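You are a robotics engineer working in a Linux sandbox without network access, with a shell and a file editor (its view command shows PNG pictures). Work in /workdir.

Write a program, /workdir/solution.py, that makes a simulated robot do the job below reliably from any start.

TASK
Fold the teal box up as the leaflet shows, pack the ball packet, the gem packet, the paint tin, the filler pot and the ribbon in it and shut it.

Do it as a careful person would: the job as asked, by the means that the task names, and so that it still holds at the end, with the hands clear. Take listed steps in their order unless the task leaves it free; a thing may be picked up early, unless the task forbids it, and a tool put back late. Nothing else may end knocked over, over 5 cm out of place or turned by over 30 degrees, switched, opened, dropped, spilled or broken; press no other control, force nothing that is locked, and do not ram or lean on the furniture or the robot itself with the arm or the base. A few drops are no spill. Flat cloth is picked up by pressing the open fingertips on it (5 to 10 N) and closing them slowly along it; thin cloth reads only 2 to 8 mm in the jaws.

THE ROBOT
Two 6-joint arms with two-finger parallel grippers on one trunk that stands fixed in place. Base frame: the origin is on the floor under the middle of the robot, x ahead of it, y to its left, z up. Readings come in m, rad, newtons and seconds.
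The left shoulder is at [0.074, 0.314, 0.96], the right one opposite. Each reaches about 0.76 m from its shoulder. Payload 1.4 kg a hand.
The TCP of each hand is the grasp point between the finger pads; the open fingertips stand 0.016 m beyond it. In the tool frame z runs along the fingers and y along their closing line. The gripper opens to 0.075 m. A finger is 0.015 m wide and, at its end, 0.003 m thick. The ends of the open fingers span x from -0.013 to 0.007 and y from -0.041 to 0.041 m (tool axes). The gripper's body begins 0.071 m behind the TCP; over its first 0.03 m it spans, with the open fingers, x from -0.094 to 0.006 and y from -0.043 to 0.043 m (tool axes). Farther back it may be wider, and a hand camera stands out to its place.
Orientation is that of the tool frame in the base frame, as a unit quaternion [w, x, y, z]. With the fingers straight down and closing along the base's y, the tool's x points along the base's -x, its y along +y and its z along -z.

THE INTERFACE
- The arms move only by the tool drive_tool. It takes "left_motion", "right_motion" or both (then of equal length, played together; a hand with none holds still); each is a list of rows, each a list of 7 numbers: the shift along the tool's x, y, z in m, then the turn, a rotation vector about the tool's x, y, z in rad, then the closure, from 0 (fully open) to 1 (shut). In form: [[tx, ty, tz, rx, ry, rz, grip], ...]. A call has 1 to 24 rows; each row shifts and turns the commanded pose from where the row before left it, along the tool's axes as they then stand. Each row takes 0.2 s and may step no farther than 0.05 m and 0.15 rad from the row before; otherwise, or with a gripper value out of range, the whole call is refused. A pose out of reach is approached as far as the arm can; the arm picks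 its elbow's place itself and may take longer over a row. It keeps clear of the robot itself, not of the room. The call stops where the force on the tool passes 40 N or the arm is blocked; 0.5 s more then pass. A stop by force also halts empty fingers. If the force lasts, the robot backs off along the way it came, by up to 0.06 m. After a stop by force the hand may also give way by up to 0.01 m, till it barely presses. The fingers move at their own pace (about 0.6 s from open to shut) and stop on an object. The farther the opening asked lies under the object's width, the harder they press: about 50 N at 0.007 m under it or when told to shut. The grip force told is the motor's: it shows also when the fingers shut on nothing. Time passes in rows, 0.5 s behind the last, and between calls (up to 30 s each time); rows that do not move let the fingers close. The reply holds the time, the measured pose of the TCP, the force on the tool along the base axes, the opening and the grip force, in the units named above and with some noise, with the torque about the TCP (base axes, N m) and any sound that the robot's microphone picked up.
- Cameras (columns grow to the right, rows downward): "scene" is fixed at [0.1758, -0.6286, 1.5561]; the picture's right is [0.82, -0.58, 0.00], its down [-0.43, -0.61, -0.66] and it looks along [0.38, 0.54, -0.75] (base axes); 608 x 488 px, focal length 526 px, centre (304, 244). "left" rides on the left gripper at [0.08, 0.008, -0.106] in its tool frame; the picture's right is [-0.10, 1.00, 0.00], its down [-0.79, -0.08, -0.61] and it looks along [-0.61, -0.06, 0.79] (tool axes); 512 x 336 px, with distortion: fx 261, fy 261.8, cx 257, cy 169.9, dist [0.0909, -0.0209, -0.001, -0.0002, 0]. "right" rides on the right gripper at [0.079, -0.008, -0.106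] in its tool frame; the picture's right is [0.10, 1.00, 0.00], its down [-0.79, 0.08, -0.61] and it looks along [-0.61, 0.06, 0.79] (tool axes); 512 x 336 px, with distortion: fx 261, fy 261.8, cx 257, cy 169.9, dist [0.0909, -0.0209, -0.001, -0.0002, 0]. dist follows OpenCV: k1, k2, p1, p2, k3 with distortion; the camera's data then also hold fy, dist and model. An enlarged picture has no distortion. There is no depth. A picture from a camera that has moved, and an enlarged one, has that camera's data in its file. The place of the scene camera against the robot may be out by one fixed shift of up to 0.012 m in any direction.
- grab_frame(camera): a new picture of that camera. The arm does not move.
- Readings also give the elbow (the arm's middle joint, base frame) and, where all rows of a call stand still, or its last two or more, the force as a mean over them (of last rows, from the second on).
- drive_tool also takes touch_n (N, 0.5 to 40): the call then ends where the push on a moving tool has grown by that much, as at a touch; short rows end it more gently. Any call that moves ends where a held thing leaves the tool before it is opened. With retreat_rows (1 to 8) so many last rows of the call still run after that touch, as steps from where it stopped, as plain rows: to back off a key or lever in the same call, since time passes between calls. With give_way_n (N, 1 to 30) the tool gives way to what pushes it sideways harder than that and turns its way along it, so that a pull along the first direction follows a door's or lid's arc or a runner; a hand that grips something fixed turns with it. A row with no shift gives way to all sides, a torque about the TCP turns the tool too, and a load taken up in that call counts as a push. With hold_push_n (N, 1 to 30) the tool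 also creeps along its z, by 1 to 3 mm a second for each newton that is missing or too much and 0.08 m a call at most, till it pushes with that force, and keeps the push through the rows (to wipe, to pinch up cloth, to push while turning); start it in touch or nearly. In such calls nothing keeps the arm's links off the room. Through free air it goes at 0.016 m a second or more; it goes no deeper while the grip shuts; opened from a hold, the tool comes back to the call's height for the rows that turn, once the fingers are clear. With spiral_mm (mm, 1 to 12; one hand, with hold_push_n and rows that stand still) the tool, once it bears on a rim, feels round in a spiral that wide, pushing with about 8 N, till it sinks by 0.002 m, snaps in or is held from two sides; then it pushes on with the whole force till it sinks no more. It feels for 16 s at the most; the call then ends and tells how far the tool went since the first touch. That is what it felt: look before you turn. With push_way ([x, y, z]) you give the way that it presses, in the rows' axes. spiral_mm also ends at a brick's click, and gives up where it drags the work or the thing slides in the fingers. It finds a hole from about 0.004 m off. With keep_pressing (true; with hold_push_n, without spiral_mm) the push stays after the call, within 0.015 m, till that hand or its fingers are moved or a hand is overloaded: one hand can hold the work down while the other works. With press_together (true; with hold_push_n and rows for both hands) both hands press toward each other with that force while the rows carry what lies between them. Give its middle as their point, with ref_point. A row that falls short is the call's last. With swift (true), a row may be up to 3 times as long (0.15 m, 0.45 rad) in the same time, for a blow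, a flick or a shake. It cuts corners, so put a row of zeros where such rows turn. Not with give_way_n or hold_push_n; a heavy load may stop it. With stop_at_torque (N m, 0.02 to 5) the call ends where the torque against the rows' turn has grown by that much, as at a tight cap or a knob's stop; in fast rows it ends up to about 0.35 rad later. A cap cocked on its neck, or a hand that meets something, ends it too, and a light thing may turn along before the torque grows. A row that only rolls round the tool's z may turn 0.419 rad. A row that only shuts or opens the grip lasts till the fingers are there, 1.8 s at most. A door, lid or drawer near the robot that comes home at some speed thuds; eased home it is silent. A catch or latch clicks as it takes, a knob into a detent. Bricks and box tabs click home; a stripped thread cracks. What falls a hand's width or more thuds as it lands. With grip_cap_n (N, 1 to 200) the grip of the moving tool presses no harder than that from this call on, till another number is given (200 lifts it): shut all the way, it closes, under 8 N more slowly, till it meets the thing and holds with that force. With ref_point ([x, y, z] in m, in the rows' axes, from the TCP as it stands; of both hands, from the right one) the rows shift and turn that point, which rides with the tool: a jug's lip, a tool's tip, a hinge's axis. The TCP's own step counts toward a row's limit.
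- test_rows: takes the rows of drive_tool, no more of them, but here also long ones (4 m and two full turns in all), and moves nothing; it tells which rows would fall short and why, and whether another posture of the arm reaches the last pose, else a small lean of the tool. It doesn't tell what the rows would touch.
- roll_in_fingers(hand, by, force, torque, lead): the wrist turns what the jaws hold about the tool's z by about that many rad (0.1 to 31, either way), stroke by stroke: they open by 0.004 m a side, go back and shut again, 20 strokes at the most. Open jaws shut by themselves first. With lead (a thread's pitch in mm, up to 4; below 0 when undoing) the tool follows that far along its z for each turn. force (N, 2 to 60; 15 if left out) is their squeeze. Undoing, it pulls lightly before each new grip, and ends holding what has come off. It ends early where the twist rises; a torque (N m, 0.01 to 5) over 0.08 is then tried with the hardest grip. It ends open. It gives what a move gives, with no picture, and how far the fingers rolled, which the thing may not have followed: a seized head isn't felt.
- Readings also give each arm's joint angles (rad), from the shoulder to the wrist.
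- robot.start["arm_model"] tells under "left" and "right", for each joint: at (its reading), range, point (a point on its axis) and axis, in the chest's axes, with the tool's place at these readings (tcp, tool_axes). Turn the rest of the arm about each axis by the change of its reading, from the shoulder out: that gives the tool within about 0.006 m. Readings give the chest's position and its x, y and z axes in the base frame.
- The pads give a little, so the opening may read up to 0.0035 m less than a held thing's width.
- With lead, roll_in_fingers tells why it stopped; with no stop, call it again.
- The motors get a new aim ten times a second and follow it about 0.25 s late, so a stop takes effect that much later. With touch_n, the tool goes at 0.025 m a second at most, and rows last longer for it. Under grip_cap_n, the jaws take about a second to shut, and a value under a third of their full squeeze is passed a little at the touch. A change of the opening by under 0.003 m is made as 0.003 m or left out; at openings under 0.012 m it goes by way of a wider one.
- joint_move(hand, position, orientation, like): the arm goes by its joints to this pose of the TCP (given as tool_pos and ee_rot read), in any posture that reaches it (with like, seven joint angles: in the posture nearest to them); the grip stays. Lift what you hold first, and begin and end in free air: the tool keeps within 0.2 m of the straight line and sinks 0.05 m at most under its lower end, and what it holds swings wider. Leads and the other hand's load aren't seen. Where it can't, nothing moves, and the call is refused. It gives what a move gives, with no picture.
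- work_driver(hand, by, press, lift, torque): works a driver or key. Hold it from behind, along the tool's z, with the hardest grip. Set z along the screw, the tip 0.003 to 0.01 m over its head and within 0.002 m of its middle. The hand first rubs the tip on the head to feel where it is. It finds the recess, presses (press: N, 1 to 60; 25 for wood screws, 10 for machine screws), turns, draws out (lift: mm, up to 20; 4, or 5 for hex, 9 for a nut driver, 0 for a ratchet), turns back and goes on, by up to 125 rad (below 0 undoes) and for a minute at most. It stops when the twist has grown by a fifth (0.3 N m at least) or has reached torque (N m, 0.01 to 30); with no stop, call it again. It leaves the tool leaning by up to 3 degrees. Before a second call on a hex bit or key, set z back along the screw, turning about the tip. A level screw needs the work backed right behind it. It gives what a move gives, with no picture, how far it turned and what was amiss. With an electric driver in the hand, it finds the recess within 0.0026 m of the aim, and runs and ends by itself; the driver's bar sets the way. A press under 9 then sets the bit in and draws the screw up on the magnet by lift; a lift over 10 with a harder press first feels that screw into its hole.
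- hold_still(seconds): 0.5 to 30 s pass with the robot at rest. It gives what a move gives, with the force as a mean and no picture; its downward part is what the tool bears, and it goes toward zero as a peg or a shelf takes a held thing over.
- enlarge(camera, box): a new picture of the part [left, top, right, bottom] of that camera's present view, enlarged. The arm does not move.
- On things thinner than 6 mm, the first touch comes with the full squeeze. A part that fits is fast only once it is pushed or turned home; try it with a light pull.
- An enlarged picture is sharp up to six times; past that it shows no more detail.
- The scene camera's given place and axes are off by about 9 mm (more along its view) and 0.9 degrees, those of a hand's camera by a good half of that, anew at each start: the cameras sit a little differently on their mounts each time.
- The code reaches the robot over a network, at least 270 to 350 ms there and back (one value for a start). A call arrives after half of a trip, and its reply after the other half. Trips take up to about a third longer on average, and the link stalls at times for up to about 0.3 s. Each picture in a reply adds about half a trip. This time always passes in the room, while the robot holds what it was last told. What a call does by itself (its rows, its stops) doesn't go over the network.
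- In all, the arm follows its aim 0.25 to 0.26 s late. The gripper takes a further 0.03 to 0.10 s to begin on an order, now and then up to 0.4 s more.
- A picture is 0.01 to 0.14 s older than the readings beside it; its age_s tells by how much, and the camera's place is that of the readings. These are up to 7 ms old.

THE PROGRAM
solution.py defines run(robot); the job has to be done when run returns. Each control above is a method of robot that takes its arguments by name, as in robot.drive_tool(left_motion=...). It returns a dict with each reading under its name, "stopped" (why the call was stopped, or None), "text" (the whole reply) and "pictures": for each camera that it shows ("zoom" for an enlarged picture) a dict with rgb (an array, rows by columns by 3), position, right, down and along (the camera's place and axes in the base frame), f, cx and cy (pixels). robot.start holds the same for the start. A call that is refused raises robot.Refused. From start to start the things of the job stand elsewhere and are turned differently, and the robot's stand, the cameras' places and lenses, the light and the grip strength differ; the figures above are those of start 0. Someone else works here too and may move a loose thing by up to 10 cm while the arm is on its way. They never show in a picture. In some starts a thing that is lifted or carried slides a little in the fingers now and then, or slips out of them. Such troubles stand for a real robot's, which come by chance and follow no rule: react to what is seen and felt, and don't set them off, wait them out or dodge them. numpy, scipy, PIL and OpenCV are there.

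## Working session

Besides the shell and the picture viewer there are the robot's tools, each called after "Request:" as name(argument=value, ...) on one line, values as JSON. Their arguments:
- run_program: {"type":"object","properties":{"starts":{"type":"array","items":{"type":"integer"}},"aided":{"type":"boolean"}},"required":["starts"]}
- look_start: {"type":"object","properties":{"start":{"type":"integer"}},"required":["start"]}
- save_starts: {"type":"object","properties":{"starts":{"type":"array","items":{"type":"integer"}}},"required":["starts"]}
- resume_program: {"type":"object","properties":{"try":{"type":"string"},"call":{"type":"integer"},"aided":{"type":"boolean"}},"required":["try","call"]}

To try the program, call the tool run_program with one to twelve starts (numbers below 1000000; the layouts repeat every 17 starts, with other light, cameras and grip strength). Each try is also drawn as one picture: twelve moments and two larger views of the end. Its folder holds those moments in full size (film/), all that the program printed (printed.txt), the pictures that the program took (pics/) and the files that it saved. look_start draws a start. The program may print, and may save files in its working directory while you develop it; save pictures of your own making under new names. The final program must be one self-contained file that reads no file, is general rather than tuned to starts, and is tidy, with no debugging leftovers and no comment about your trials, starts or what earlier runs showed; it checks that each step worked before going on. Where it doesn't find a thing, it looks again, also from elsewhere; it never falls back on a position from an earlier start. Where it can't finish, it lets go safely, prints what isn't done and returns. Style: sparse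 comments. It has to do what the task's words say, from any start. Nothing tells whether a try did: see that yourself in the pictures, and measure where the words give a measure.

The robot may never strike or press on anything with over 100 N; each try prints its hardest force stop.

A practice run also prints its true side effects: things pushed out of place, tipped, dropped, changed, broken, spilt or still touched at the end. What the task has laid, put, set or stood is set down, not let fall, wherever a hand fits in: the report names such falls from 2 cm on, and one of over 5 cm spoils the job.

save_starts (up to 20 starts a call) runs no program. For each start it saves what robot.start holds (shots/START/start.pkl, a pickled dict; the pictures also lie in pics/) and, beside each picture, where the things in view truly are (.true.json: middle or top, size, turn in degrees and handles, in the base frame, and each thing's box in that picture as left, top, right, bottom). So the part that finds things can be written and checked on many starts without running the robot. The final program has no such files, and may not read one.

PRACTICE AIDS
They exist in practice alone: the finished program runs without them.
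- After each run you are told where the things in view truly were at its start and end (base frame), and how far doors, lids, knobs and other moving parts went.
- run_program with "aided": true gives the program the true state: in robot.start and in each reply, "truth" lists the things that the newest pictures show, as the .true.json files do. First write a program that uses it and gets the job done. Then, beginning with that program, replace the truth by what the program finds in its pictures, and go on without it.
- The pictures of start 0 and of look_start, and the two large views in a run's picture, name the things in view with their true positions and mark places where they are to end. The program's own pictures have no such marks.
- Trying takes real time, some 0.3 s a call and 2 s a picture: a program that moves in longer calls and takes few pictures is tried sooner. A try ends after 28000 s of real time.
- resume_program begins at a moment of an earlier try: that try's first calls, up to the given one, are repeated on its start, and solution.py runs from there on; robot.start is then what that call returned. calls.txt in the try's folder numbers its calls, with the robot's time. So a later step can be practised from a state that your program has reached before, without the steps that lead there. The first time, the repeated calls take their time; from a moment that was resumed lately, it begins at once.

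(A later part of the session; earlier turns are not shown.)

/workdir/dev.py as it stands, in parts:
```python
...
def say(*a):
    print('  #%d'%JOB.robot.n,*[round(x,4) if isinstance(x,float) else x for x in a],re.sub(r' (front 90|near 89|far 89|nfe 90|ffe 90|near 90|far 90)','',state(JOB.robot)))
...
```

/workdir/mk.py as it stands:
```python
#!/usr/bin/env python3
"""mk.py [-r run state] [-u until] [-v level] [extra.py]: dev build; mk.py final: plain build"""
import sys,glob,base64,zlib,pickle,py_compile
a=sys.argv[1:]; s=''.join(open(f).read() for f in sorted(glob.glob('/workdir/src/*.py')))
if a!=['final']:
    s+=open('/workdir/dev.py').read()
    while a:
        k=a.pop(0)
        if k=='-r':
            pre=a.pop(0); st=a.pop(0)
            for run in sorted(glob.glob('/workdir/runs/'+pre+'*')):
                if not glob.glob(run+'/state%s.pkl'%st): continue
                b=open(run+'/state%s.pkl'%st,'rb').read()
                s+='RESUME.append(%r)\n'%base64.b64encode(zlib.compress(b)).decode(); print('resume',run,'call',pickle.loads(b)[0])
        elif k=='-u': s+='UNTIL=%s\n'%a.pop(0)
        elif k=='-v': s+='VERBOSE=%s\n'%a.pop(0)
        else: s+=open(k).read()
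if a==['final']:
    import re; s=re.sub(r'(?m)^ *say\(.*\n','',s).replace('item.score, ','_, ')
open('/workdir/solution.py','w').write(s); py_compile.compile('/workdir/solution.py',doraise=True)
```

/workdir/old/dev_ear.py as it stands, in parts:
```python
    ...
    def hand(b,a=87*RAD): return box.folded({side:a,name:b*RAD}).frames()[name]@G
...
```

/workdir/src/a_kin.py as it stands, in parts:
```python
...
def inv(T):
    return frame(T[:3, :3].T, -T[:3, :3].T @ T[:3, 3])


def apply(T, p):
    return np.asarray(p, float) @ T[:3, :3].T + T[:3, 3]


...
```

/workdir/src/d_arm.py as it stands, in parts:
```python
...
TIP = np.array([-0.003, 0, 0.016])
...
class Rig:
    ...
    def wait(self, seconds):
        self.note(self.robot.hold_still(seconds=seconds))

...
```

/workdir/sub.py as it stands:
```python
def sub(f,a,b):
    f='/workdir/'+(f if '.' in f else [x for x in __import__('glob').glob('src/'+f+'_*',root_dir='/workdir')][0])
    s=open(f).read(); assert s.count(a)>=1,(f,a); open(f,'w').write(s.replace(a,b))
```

```bash
cd /workdir; cat runs/087_start114/out.txt | head -60; grep -n "press_tabs" -A32 src/g_build.py | head -120
```

```text
 look #426 r n60 0.94 T(0.410 -0.030 0) e(-0 3 -0.2 z0.4)
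  #431 press 8 [-0.9 82.9 58.2] T(0.410 -0.030 0) top 90 inner 90 nbe 88 fbe 87
  #432 pressed [-0.7 82.6 58.1] T(0.410 -0.030 0) top 90 inner 89 nbe 88 fbe 87
  #433 pressed [-0.7 82.6 58.1] T(0.410 -0.030 0) top 90 inner 89 nbe 88 fbe 87
  #434 pressed [-0.7 82.6 58.1] T(0.410 -0.030 0) top 90 inner 89 nbe 88 fbe 87
  #435 pressed [-0.7 82.6 58.1] T(0.410 -0.030 0) top 90 inner 89 nbe 88 fbe 87
  #436 pressed [-0.6 82.6 58.1] T(0.410 -0.030 0) top 90 inner 89 nbe 88 fbe 87
  #438 released T(0.410 -0.030 0) top 90 inner 89 nbe 88 fbe 87
 look #439 r n59 0.94 T(0.410 -0.030 0) e(-0 4 -0.1 z-0.3) top 80/90 inner 99/89
== end #439 t=915 T(0.410 -0.030 0) front 90 top 90 inner 89 near 89 nfe 90 nbe 88 far 89 ffe 90 fbe 87
236:    def press_tabs(self):
237-        """Presses on the wall's top, with the fingertips' edges across it, till the tabs sit deep in their slots."""
238-        def pose(height, lean):
239-            return self.box.pose @ tool([np.sin(lean * RAD), 0, -np.cos(lean * RAD)], -Y, np.array([0, 0.082, height]))
240-
241-        hand = self.right
242-        lean = hand.easiest((0, 8, 14, 20), lambda lean: [pose(0.1, lean), (pose(0.054, lean), -20 * Z)])
243-        self.hover(hand, lambda: pose(0.1, lean), 0)
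244-        self.move(hand, pose(0.06, lean), speed=0.08, settle=2)
245-        self.move(hand, pose(0.052, lean), speed=0.03)
246-        self.move(hand, pose(0.054, lean), force=-20 * Z)
247-        say('press', lean, apply(inv(self.box.pose) @ hand.pose, TIP) * 1e3)
248-        for _ in range(5): self.wait(3); say('pressed', apply(inv(self.box.pose) @ hand.pose, TIP) * 1e3)
249-        self.move(hand, pose(0.056, lean))
250-        self.move(hand, pose(0.1, lean))
251-        say('released')
252-
253-    def tray(self):
254-        for last in (False, False, True):
255-            if not self.locked:
256-                self.see(self.right)
257-                if not self.lies_at(self.tray_spot(), 0.03):
258-                    self.bring(self.flat_spot())
259-                if self.box.fold["front"] < 80 < self.box.fold["inner"]:
260-                    self.box, self.unsure = self.box.folded({"top": 55}), {"inner": (0, 100)}
261-                self.take_side(self.HOLD, lying(*self.tray_spot()))
262-                self.slide(self.tray_spot())
263-                if self.box.fold["front"] < 80:
264-                    self.roll_over()
265-                else:
266-                    self.go(self.left, self.clamp(0.1, 0.055), OPENING)
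267-                self.lock_tabs()
268-            if self.locked:
--
276:                self.press_tabs()
277-            if self.locked or last and self.clicks and self.box.fold["front"] > 86:
278-                return
279-        raise Trouble("the tabs don't click")
280-
281-    def back(self):
282-        """Tips the tray over its back edge, so that the table folds the back wall."""
283-        for _ in range(3):
284-            if self.box.fold["back"] > 12:
285-                return
286-            self.bring(self.tray_spot())
287-            self.take_side([["near"], [-0.03], [-25], [-Y]])
288-            most = self.right.easiest(range(88, 66, -4), lambda angle: [self.box.pose @ tipped(angle) @ self.held[0]], 0.02)
289-            tilts = [tipped(angle) for angle in np.linspace(0, most, 13)]
290-            self.unsure = {"back": (0, 45)}
291-            self.carry(*tilts, speed=0.1)
292-            self.carry(*tilts[::-1], speed=0.1)
293-            self.let_go()
294-            self.see(self.right)
295-        raise Trouble("the back wall doesn't stay up")
296-
297-    def hold_tray(self):
298-        """The left hand takes the front wall and holds the tray down."""
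299-        self.hover(self.left, lambda: self.clamp(0.1, 0.05), OPENING)
300-        self.move(self.left, self.clamp(0.035, 0.03), 0.05, speed=0.08, settle=1)
301-        self.move(self.left, self.clamp(0.035, 0.009), 0.03, speed=0.05, settle=1)
302-        self.grip(self.left, 0.004)
303-        if not 0.005 < self.left.opening < 0.014:
304-            raise Trouble("the front wall isn't in the fingers")
305-        self.move(self.left, self.left.want, force=-7 * Z)
306-
307-    def release_tray(self):
308-        self.move(self.left, self.left.want)
```

```bash
cd /workdir; python3 - <<'E'
from sub import sub
sub('g',"""        say('press', lean, apply(inv(self.box.pose) @ hand.pose, TIP) * 1e3)
        for _ in range(5): self.wait(3); say('pressed', apply(inv(self.box.pose) @ hand.pose, TIP) * 1e3)
""","""        self.wait(2)
        say('pressed', lean, apply(inv(self.box.pose) @ hand.pose, TIP) * 1e3)
""")
E
./mk.py; mkdir -p old/src_088; cp src/*.py old/src_088/; cat src/a_kin.py src/b_box.py src/c_see.py
```

```text
import functools
import itertools
import re

import cv2
import numpy as np
from scipy.optimize import differential_evolution, least_squares
from scipy.spatial.transform import Rotation

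X, Y, Z = np.eye(3)
RAD = np.pi / 180


def unit(v):
    v = np.asarray(v, float)
    return v / np.linalg.norm(v)


def rot(v):
    return cv2.Rodrigues(np.asarray(v, float))[0]


def rotvec(R):
    return Rotation.from_matrix(R).as_rotvec()


def frame(R=None, p=(0, 0, 0)):
    T = np.eye(4)
    if R is not None:
        T[:3, :3] = R
    T[:3, 3] = p
    return T


def inv(T):
    return frame(T[:3, :3].T, -T[:3, :3].T @ T[:3, 3])


def apply(T, p):
    return np.asarray(p, float) @ T[:3, :3].T + T[:3, 3]


def about(point, v):
    R = rot(v)
    return frame(R, point - R @ point)


def blend(A, B, s):
    R = A[:3, :3] @ rot(s * rotvec(A[:3, :3].T @ B[:3, :3]))
    return frame(R, (1 - s) * A[:3, 3] + s * B[:3, 3])


def gap(A, B):
    return np.linalg.norm(A[:3, 3] - B[:3, 3]), np.linalg.norm(rotvec(A[:3, :3].T @ B[:3, :3]))


def aim(z, x):
    """Tool axes with the fingers along z and the camera side as near x as may be."""
    z = unit(z)
    x = unit(x - z * (z @ x))
    return np.column_stack([x, np.cross(z, x), z])


def heading(a):
    return np.array([np.cos(a), np.sin(a), 0.0])


def read_pose(reply, hand):
    w, x, y, z = reply[hand + "_ee_rot"]
    return frame(Rotation.from_quat([x, y, z, w]).as_matrix(), reply[hand + "_tool_pos"])


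class Chain:
    """The six joints of one arm."""

    USED = [0, 1, 3, 4, 5, 6]
    MASSES = np.array([0, 1.4, 1.0, 0.47, 0.4, 0.7])

    def __init__(self, start, hand):
        model = start["arm_model"][hand]
        chest = np.array(start["chest position"])
        self.at = np.array(model["at"])[self.USED]
        self.range = np.array(model["range"])[self.USED]
        self.point = np.array(model["point"])[self.USED] + chest
        self.axis = np.array([unit(a) for a in np.array(model["axis"])[self.USED]])
        axes = np.array(model["tool_axes"])
        self.tool = frame(aim(axes[2], axes[0]), np.array(model["tcp"]) + chest)
        p, a = self.point, self.axis
        wrist = p[5] + a[5] * ((p[4] - p[5]) @ a[5])
        self.wrist = apply(inv(self.tool), wrist)
        self.offset = np.linalg.norm((p[1] - p[0])[:2])
        self.links = [np.linalg.norm(v) for v in (p[2] - p[1], p[3] - p[2], wrist - p[3])]
        self.centres = [p[0], (p[1] + p[2]) / 2, (p[2] + p[3]) / 2, (p[3] + wrist) / 2, wrist,
                        apply(self.tool, [-0.04, 0, -0.09])]
        self.sign = np.array([a[0, 2], 1, 1, 1, -a[4] @ np.cross(a[1], unit(p[3] - wrist)),
                              a[5] @ self.tool[:3, 2]]).round()
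        self.zero = np.zeros(6)
        self.zero = self.at - self.solve(self.tool)[0]
        self.range[2, 0] = self.zero[2] + 0.25

    def frames(self, q):
        T, out = np.eye(4), []
        for point, axis, turn in zip(self.point, self.axis, q - self.at):
            T = T @ about(point, axis * turn)
            out.append(T)
        return out

    def forward(self, q):
        return self.frames(q)[-1] @ self.tool

    def axes(self, frames):
        return (np.array([apply(T, p) for T, p in zip(frames, self.point)]),
                np.array([T[:3, :3] @ a for T, a in zip(frames, self.axis)]))

    def torques(self, q, point, force):
        """What the joints have to give for a force at a point of the tool."""
        frames = self.frames(q)
        points, axes = self.axes(frames)
        return (axes * np.cross(apply(frames[-1] @ self.tool, point) - points, force)).sum(1)

    def weights(self, q):
        """What the joints have to give to carry the arm."""
        frames = self.frames(q)
        points, axes = self.axes(frames)
        centres = np.array([apply(T, c) for T, c in zip(frames, self.centres)])
        beyond = np.triu(np.ones((6, 6))) * self.MASSES
        return (axes * np.cross(beyond @ centres - beyond.sum(1)[:, None] * points, 9.81 * Z)).sum(1)

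    def solve(self, T):
        """Joint angles, and where the elbow, the knuckle and the wrist then are."""
        wrist = apply(T, self.wrist)
        d = wrist - self.point[0]
        swing = np.arctan2(d[1], d[0])
        radial = heading(swing)
        normal = np.cross(Z, radial)
        z = T[:3, 2]
        u = unit(z - normal * (z @ normal))
        l1, l2, l3 = self.links
        shoulder = np.r_[self.point[0, :2], self.point[1, 2]] + self.offset * radial
        knuckle = wrist - l3 * u
        r, h = (knuckle - shoulder) @ radial, (knuckle - shoulder)[2]
        c = (r * r + h * h - l1 * l1 - l2 * l2) / (2 * l1 * l2)
        bend = np.arccos(np.clip(c, -1, 1))
        rise = np.arctan2(h, r) + np.arctan2(l2 * np.sin(bend), l1 + l2 * np.cos(bend))
        pitch = rise - bend + np.pi / 2 - np.arctan2(u @ radial, -u[2])
        back = np.cross(normal, u)
        roll = np.arctan2(np.cross(back, T[:3, 0]) @ z, back @ T[:3, 0])
        q = self.zero + self.sign * [swing, -rise, bend, pitch, -np.arcsin(z @ normal), roll]
        elbow = shoulder + l1 * (np.cos(rise) * radial + np.sin(rise) * Z)
        return q, (elbow, knuckle, wrist)


TABLE = 0.740
CARD = 0.0028


def mirrored(points):
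    return [(-x, y) for x, y in points[::-1]]


def build_panels():
    """name: (parent, hinge point, hinge axis, outline) in the flat blank; x to the far side, y to the front."""
    def whole(half):
        return half + mirrored(half)

    ear = [(84.8, 83.5), (133, 83.5), (133, 122.5), (123.2, 142.3), (84.8, 142.3)]
    wing = [(76.5, -295), (122.7, -276.2), (122.7, -193.5), (114, -176.3), (104.3, -162), (95.4, -152.1),
            (86, -146.3), (76.5, -145)]
    table = {
        "base": (None, (0, 0), X, whole([(81.5, -86.5), (81.5, 86.5)])),
        "front": ("base", (0, 86.5), X, whole([(83, 86.5), (83, 139.7)])),
        "top": ("front", (0, 139.7), X, whole([(78.8, 139.7), (78.5, 146.5)])),
        "inner": ("top", (0, 146.5), X, whole([(78.5, 146.5), (75.5, 196.5)])),
        "back": ("base", (0, -86.5), -X, whole([(81.7, -139.7), (81.7, -86.5)])),
        "lid": ("back", (0, -139.7), -X, whole([(78.2, -302.4), (78.2, -139.7)])),
        "flap": ("lid", (0, -302.4), -X, whole([(60.7, -345.3), (72.5, -302.4)])),
    }
    for side, s in SIDES.items():
        flip = list if s > 0 else mirrored
        table[side] = ("base", (81.5 * s, 0), -s * Y, flip([(81.5, -83.5), (134.8, -83.5), (134.8, 83.5), (81.5, 83.5)]))
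        table[side + " front ear"] = (side, (0, 83.5), X, flip(ear))
        table[side + " back ear"] = (side, (0, -83.5), -X, flip([(x, -y) for x, y in ear[::-1]]))
        table[side + " wing"] = ("lid", (76.5 * s, 0), -s * Y, flip(wing))
        table[side + " tab"] = ("inner", (0, 196.5), X, flip([(27, 196.5), (63, 196.5), (60, 199.5), (30, 199.5)]))
    return {name: (parent, np.r_[hinge, 0] / 1000, axis, np.array(outline) / 1000)
            for name, (parent, hinge, axis, outline) in table.items()}


def lineage(name):
    return [name] + lineage(PANELS[name][0]) if name else []


def walls(outline):
    """Outward normals and offsets of a convex outline's edges."""
    d = np.roll(outline, -1, 0) - outline
    normal = np.c_[d[:, 1], -d[:, 0]] / np.linalg.norm(d, axis=1)[:, None]
    return normal, (normal * outline).sum(1)


def beyond(outline, points):
    normal, offset = walls(outline)
    return (points[..., :2] @ normal.T - offset).max(-1)


def build_rim(step=0.005):
    """Each panel as a slab of planes (flagged where they show teal), and points along the edges of its faces."""
    slabs, rows = [], []
    for i, (name, (parent, _, _, outline)) in enumerate(PANELS.items()):
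        kin = [PANELS[n][3] for n in NAMES if n == parent or PANELS[n][0] == name]
        planes = [(0, 0, 1, CARD / 2, 1), (0, 0, -1, CARD / 2, 1)]
        for a, b, normal, offset in zip(outline, np.roll(outline, -1, 0), *walls(outline)):
            length = np.linalg.norm(b - a)
            count = max(1, int(length / step))
            points = a + np.outer((np.arange(count) + 0.5) / count, b - a)
            joined = np.min([beyond(k, points + 0.001 * normal) for k in kin], 0) < 0
            planes.append((*normal, 0, offset, joined.mean() > 0.6))
            rows += [(i, *p, z, *(b - a) / length, 0) for p in points for z in (CARD / 2, -CARD / 2) if length > 0.008]
        slabs.append(np.array(planes, float))
    rows = np.array(rows)
    return slabs, rows[:, 0].astype(int), rows[:, 1:4], rows[:, 4:7]


SIDES = {"near": -1, "far": 1}
PANELS = build_panels()
NAMES = list(PANELS)
CREASES = [n for n in NAMES[1:] if not n.endswith("tab")]
SWINGS = np.array([[crease in lineage(name) for crease in CREASES] for name in NAMES])
SLABS, RIM_PANEL, RIM_AT, RIM_WAY = build_rim()
HULLS = [np.array([(*point, z) for a, b in zip(outline, np.roll(outline, -1, 0)) for point in np.linspace(a, b, 5)[1:]
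                   for z in (CARD / 2, -CARD / 2)]) for *_, outline in PANELS.values()]


def lying(x, y, yaw):
    return frame(rot(Z * yaw), [x, y, TABLE + CARD / 2])


class Box:
    """Where the base lies and how far each crease is folded (degrees)."""

    def __init__(self, pose, fold=None):
        self.pose = pose
        self.fold = dict.fromkeys(NAMES[1:], 0.0) | (fold or {})
        self.frames = {"base": pose}
        for name in NAMES[1:]:
            parent, hinge, axis, _ = PANELS[name]
            self.frames[name] = self.frames[parent] @ about(hinge, axis * self.fold[name] * RAD)

    @property
    def spot(self):
        return self.pose[0, 3], self.pose[1, 3], np.arctan2(self.pose[1, 0], self.pose[0, 0])

    def folded(self, fold):
        return Box(self.pose, self.fold | fold)

    def moved(self, pose):
        return Box(pose, self.fold)

    def hit(self, eye, rays):
        """How far along each ray the card is met, and whether it shows teal there."""
        depth, teal = np.full(len(rays), np.inf), np.zeros(len(rays), bool)
        for name, planes in zip(NAMES, SLABS):
            back = inv(self.frames[name])
            slope = rays @ (planes[:, :3] @ back[:3, :3]).T + 1e-12
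            t = (planes[:, 3] - planes[:, :3] @ apply(back, eye)) / slope
            entries = np.where(slope < 0, t, -np.inf)
            enter = entries.max(1)
            met = (enter < np.where(slope > 0, t, np.inf).min(1)) & (enter > 0) & (enter < depth)
            depth[met], teal[met] = enter[met], planes[entries[met].argmax(1), 4] > 0
        return depth, teal


class View:
    """A picture freed of its lens's distortion; read is where the camera was read to be, pose where it is."""

    def __init__(self, picture):
        u, _, vt = np.linalg.svd(np.column_stack([picture["right"], picture["down"], picture["along"]]))
        self.read = self.pose = frame(u @ vt, picture["position"])
        self.f = np.array([picture["f"], picture.get("fy", picture["f"])])
        self.centre = np.array([picture["cx"], picture["cy"]]) - 0.5
        K = np.array([[self.f[0], 0, self.centre[0]], [0, self.f[1], self.centre[1]], [0, 0, 1]])
        rgb = np.asarray(picture["rgb"], np.float32)
        self.size = np.array(rgb.shape[1::-1])
        maps = cv2.initUndistortRectifyMap(K, np.array(picture.get("dist", np.zeros(5)), float), None, K,
                                           rgb.shape[1::-1], cv2.CV_32FC1)
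        self.valid = cv2.erode(cv2.remap(np.ones(rgb.shape[:2], np.float32), *maps, cv2.INTER_NEAREST),
                               np.ones((5, 5)), borderValue=0)
        self.rgb = cv2.GaussianBlur(cv2.remap(rgb, *maps, cv2.INTER_CUBIC).clip(0, 255), (0, 0), 0.6)
        self.teal = tealness(self.rgb)

    def odds(self):
        """At half size: 1 where card shows, -1 on wood, a little below 0 where anything else may hide the card."""
        card = np.float32(self.teal > 0.18)
        odds = np.where(colours(self.rgb)["wood"], -1, -0.3) * (1 - cv2.dilate(card, np.ones((5, 5))))
        odds = (odds + card) * self.valid
        return cv2.resize(odds, None, fx=0.5, fy=0.5, interpolation=cv2.INTER_AREA)

    def shape(self, box):
        """Where the box would show, at half size."""
        mask = np.zeros(self.odds.shape, np.uint8)
        for T, corners in zip(box.frames.values(), HULLS):
            uv = self.project(apply(T, corners))
            uv = uv[uv[:, 0] != -1e3]
            if len(uv):
                cv2.fillConvexPoly(mask, cv2.convexHull(np.int32(8 * uv - 4)), 1, shift=4)
        return mask

    def agreement(self, box):
        return self.odds[self.shape(box) > 0].sum()

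    def hide(self, parts):
        """Leaves out the grey things that lie within these convex hulls."""
        within = np.zeros_like(self.valid)
        for points in parts:
            cv2.fillConvexPoly(within, cv2.convexHull(np.int32(self.project(points))), 1)
        grey = np.float32((self.teal < 0.15) & ~colours(self.rgb)["wood"]) * cv2.dilate(within, np.ones((7, 7)))
        self.valid *= 1 - cv2.dilate(cv2.erode(grey, np.ones((4, 4))), np.ones((9, 9)))

    @property
    def eye(self):
        return self.pose[:3, 3]

    def project(self, points):
        c = apply(inv(self.pose), points)
        return np.where(c[..., 2:] > 0.02, c[..., :2] / np.maximum(c[..., 2:], 0.02) * self.f + self.centre, -1e3)

    def rays(self, uv):
        n = (uv - self.centre) / self.f
        return np.concatenate([n, np.ones_like(n[..., :1])], -1) @ self.pose[:3, :3].T

    def holds(self, uv):
        return sample(self.valid, uv) > 0.99

    def gradient(self, points, normal):
        """How a shift of each point moves its picture along the normal (px per m)."""
        c = apply(inv(self.pose), points)
        n = normal * self.f
        return np.c_[n, -(n * c[:, :2]).sum(1) / c[:, 2]] / c[:, 2:] @ self.pose[:3, :3].T


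def sample(image, uv):
    if uv.size == 0:
        return np.zeros(uv.shape[:-1] + image.shape[2:], np.float32)
    grid = uv.astype(np.float32).reshape(len(uv), -1, 2)
    return cv2.remap(image, grid, None, cv2.INTER_LINEAR).reshape(uv.shape[:-1] + image.shape[2:])


def tealness(rgb):
    """About 0.3 or more on the card, near 0 on grey, below 0 on wood."""
    r, g, b = np.moveaxis(rgb, -1, 0)
    return (np.minimum(g, b + 0.25 * g) - r) / (g + 12)


def colours(rgb):
    r, g, b = np.moveaxis(rgb / (rgb.max(-1, keepdims=True) + 5), -1, 0)
    magenta, warm = (r - g > 0.04) & (b - g + 0.4 * (r - g) > 0.06), (r > 0.9 * g) & (g - b > 0.13)
    yellow = warm & (2 * g - r - b > 0.22)
    return {"purple": magenta & (b > r), "pink": magenta & (b <= r), "yellow": yellow, "wood": warm & ~yellow,
            "white": ~magenta & (np.ptp([r, g, b], axis=0) < np.where(r > b, 0.24, 0.18))}


class Rim:
    """The points of the card's edges where a view should pass from teal to something else."""

    def __init__(self, box, view, panels=NAMES, width=1.0):
        chosen = np.isin(RIM_PANEL, [NAMES.index(n) for n in panels])
        panel = RIM_PANEL[chosen]
        F = np.array(list(box.frames.values()))[panel]
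        at = np.einsum("nij,nj->ni", F[:, :3, :3], RIM_AT[chosen]) + F[:, :3, 3]
        uv = view.project(at)
        along = view.project(at + 0.001 * np.einsum("nij,nj->ni", F[:, :3, :3], RIM_WAY[chosen])) - uv
        length = np.linalg.norm(along, axis=1)
        keep = view.holds(uv) & (length > 0.1)
        panel, at, uv = panel[keep], at[keep], uv[keep]
        normal = along[keep, ::-1] * [1, -1] / length[keep, None]
        steps = np.array([-2.5 * width, -0.3, 0.3, 1.8 * width])
        steps = np.r_[steps, -steps[[3, 0]]]
        depth, teal = box.hit(view.eye, view.rays(uv + normal * steps[:, None, None]).reshape(-1, 3))
        depth, teal = depth.reshape(6, -1), teal.reshape(6, -1)
        bare = depth[1:3].min(0) > (at - view.eye) @ view.pose[:3, 2] - 0.005
        falls = teal[0] & teal[1] & ~teal[2] & ~teal[3]
        rises = teal[5] & teal[2] & ~teal[1] & ~teal[4]
        keep = bare & (falls | rises)
        self.panel, self.at, self.uv = panel[keep], at[keep], uv[keep]
        self.normal = (normal * np.where(falls, 1, -1)[:, None])[keep]

    def score(self, view):
        inner, outer = (sample(view.teal, self.uv + k * self.normal) for k in (-2.5, 1.3))
        return np.where(np.abs(inner) < 0.1, -0.02, np.clip(inner.clip(None, 0.45) - outer, 0, 0.3) - 0.12).sum()

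    def offsets(self, view, reach):
        """How far along its normal each point's nearest edge lies; nan where there is none."""
        steps = np.arange(-reach - 3, reach + 3.1, 0.5)
        uv = self.uv[:, None] + self.normal[:, None] * steps[:, None]
        rgb = sample(view.rgb, uv)
        green, teal = rgb[..., 1] - rgb[..., 0], tealness(rgb)
        drop = green[:, 3:-7] - green[:, 7:-3]
        before, peak, after = drop[:, :-2], drop[:, 1:-1], drop[:, 2:]
        inner, outer = teal[:, 2:-10], np.minimum(teal[:, 9:-3], teal[:, 11:-1])
        good = (peak >= before) & (peak > after) & (peak > 3) & (inner > 0.16) & (outer < 0.65 * inner - 0.02)
        good &= view.holds(uv[:, 6:-6])
        place = steps[6:-6] + 0.25 * (before - after) / np.minimum(before - 2 * peak + after, -1e-3)
        place = np.where(good, place, np.inf)
        best = place[np.arange(len(place)), np.abs(place).argmin(1)]
        return np.where(np.isfinite(best), best, np.nan)


LYING = np.array([0.03, 0.03, 0.002, 0.008, 0.008, 0.2])
LOOSE = np.array([0.05, 0.05, 0.05, 0.2, 0.2, 0.2])


class Fit:
    """The box fitted to the edges in a view; slack tells how many degrees each crease may be off."""

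    def __init__(self, box, view, slack=None, play=LYING, reaches=(12, 8, 5, 3, 2, 2), panels=NAMES):
        spread = np.r_[play, [(slack or {}).get(n, 1.0) * RAD for n in CREASES]]
        total = np.zeros(len(spread))
        self.box, self.count, self.share, self.merit = box, 0, 0.0, -np.inf
        for reach in reaches:
            rim = Rim(box, view, panels)
            off = rim.offsets(view, reach)
            found = np.isfinite(off)
            if found.sum() < 20:
                return
            at, g, off = rim.at[found], view.gradient(rim.at[found], rim.normal[found]), off[found]
            hinges = [(apply(box.frames[n], PANELS[n][1]), box.frames[n][:3, :3] @ PANELS[n][2]) for n in CREASES]
            swing = np.column_stack([np.cross(at - point, g) @ axis for point, axis in hinges])
            J = np.c_[g, np.cross(at - box.pose[:3, 3], g), swing * SWINGS[rim.panel[found]]]
            scale, step = max(0.5, reach / 4), np.zeros(len(spread))
            for _ in range(5):
                weight = 0.3 / scale ** 2 / (1 + ((off - J @ step) / scale) ** 2) ** 2
                info = J.T @ (J * weight[:, None]) + np.diag(spread ** -2)
                step = np.linalg.solve(info, J.T @ (weight * off) - total / spread ** 2)
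            total += step
            pose = frame(rot(step[3:6]) @ box.pose[:3, :3], box.pose[:3, 3] + step[:3])
            box = Box(pose, {n: box.fold[n] + turn / RAD for n, turn in zip(CREASES, step[6:])})
        met = np.zeros(len(found), bool)
        met[found] = np.abs(off - J @ step) < 1.2
        shown = met | (np.abs(sample(view.teal, rim.uv - 2.5 * rim.normal)) > 0.1)
        self.box, self.count, self.share = box, met.sum(), met.sum() / shown.sum()
        self.merit = self.count * self.share + 0.02 * view.agreement(box)
        self.covariance = np.linalg.inv(info)
        self.doubt = np.sqrt(np.diag(self.covariance))
        self.panel, self.met = rim.panel[shown], met[shown]

    @property
    def good(self):
        return self.count > (40 if self.share > 0.85 else 60) and self.share > 0.6 and self.doubt[:2].max() < 0.003

    def shows(self, crease):
        """Whether the edges that swing on this crease are where the fit has them, and settle its angle."""
        met = self.met[SWINGS[self.panel, CREASES.index(crease)]]
        return met.sum() >= 6 and met.mean() > 0.5 and self.doubt[6 + CREASES.index(crease)] < 3 * RAD


def swung(box, view, unsure):
    """The box with these creases at the angles in their ranges that suit the view best: by its shape, and by its edges."""
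    def folded(angles):
        return box.folded(dict(zip(unsure, angles)))

    search = differential_evolution(lambda angles: -view.agreement(folded(angles)), list(unsure.values()),
                                    maxiter=5 * len(unsure), popsize=12, tol=0, seed=0, polish=False)
    shaped = edged = folded(search.x)
    for i, (crease, (low, high)) in enumerate(unsure.items()):
        panels = [n for n in NAMES if crease in lineage(n) and not set(list(unsure)[i + 1:]) & set(lineage(n))]
        boxes = [edged.folded({crease: angle}) for angle in np.arange(low, high + 1, 1.5)]
        shapes = 0.01 * np.array([view.agreement(b) for b in boxes])
        edged = max(((shape + Rim(b, view, panels).score(view), b) for shape, b in zip(shapes, boxes)
                     if shape > shapes.max() - 3), key=lambda option: option[0])[1]
    return shaped, edged


def guesses(box, view, span, turn, count=5):
    """Poses on the table near the box's own at which its outline suits the view."""
    step = max(0.006, span / 14)
    zoom = view.f[0] / np.linalg.norm(view.eye - box.pose[:3, 3])
    rim = Rim(box, view, width=5 * zoom / 500)
    if len(rim.at) < 20:
        return []
    pick = np.linspace(0, len(rim.at) - 1, 120).astype(int)
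    at, across = rim.at[pick], view.rays(rim.normal[pick] + view.centre) - view.pose[:3, 2]
    across *= 0.8 * step / np.linalg.norm(across, axis=1)[:, None]
    teal = cv2.GaussianBlur((view.teal.clip(0.05, 0.3) - 0.05) * view.valid, (0, 0), 0.5 * step * zoom)
    shifts = np.array([(x, y, 0) for x in np.arange(-span, span + 1e-6, step) for y in np.arange(-span, span + 1e-6, step)])
    scored = []
    for yaw in np.arange(-turn, turn + 1e-6, step / 0.2):
        T = about(box.pose[:3, 3], Z * yaw)
        inner, outer = (view.project(apply(T, at + k * across) + shifts[:, None]) for k in (-1, 1))
        score = ((sample(teal, inner) - sample(teal, outer)) * view.holds(outer)).sum(1)
        scored += [(score[i], frame(None, shifts[i]) @ T @ box.pose) for i in np.argsort(-score)[:3]]
    poses = []
    for _, pose in sorted(scored, key=lambda s: -s[0]):
        if all(gap(pose, p)[0] > 2.5 * step or gap(pose, p)[1] > 12 * step for p in poses):
            poses.append(pose)
    return poses[:count]


def find_box(box, view, unsure=None, play=LYING, span=0.13, turn=0.6, reaches=(12, 8, 5, 3, 2, 2)):
    """Fits the box near where it was, else farther off; unsure gives the range of creases that have moved."""
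    unsure = unsure or {}
    settled = [n for n in NAMES if not set(lineage(n)) & set(unsure)]
    slack = {n: 2 for n in CREASES if abs(box.fold[n]) > 5} | dict.fromkeys(unsure, 8)

    def attempt(pose):
        fit = Fit(box.moved(pose), view, slack, play, reaches, settled)
        if not unsure:
            return fit
        found = swung(fit.box if fit.count > 30 else box.moved(pose), view, unsure)
        return max((Fit(b.moved(lying(*b.spot)), view, slack, play, (6, 4, 3, 2, 2)) for b in found), key=lambda f: f.merit)

    fits = [attempt(box.pose)]
    for reach, swing in ((0.03, 0.15), (span, turn)):
        if fits[0].good and fits[0].share > 0.7:
            break
        fits += [attempt(pose) for pose in guesses(box, view, reach, swing, 3)]
        fits.sort(key=lambda f: -f.merit)
    return fits[0]
```

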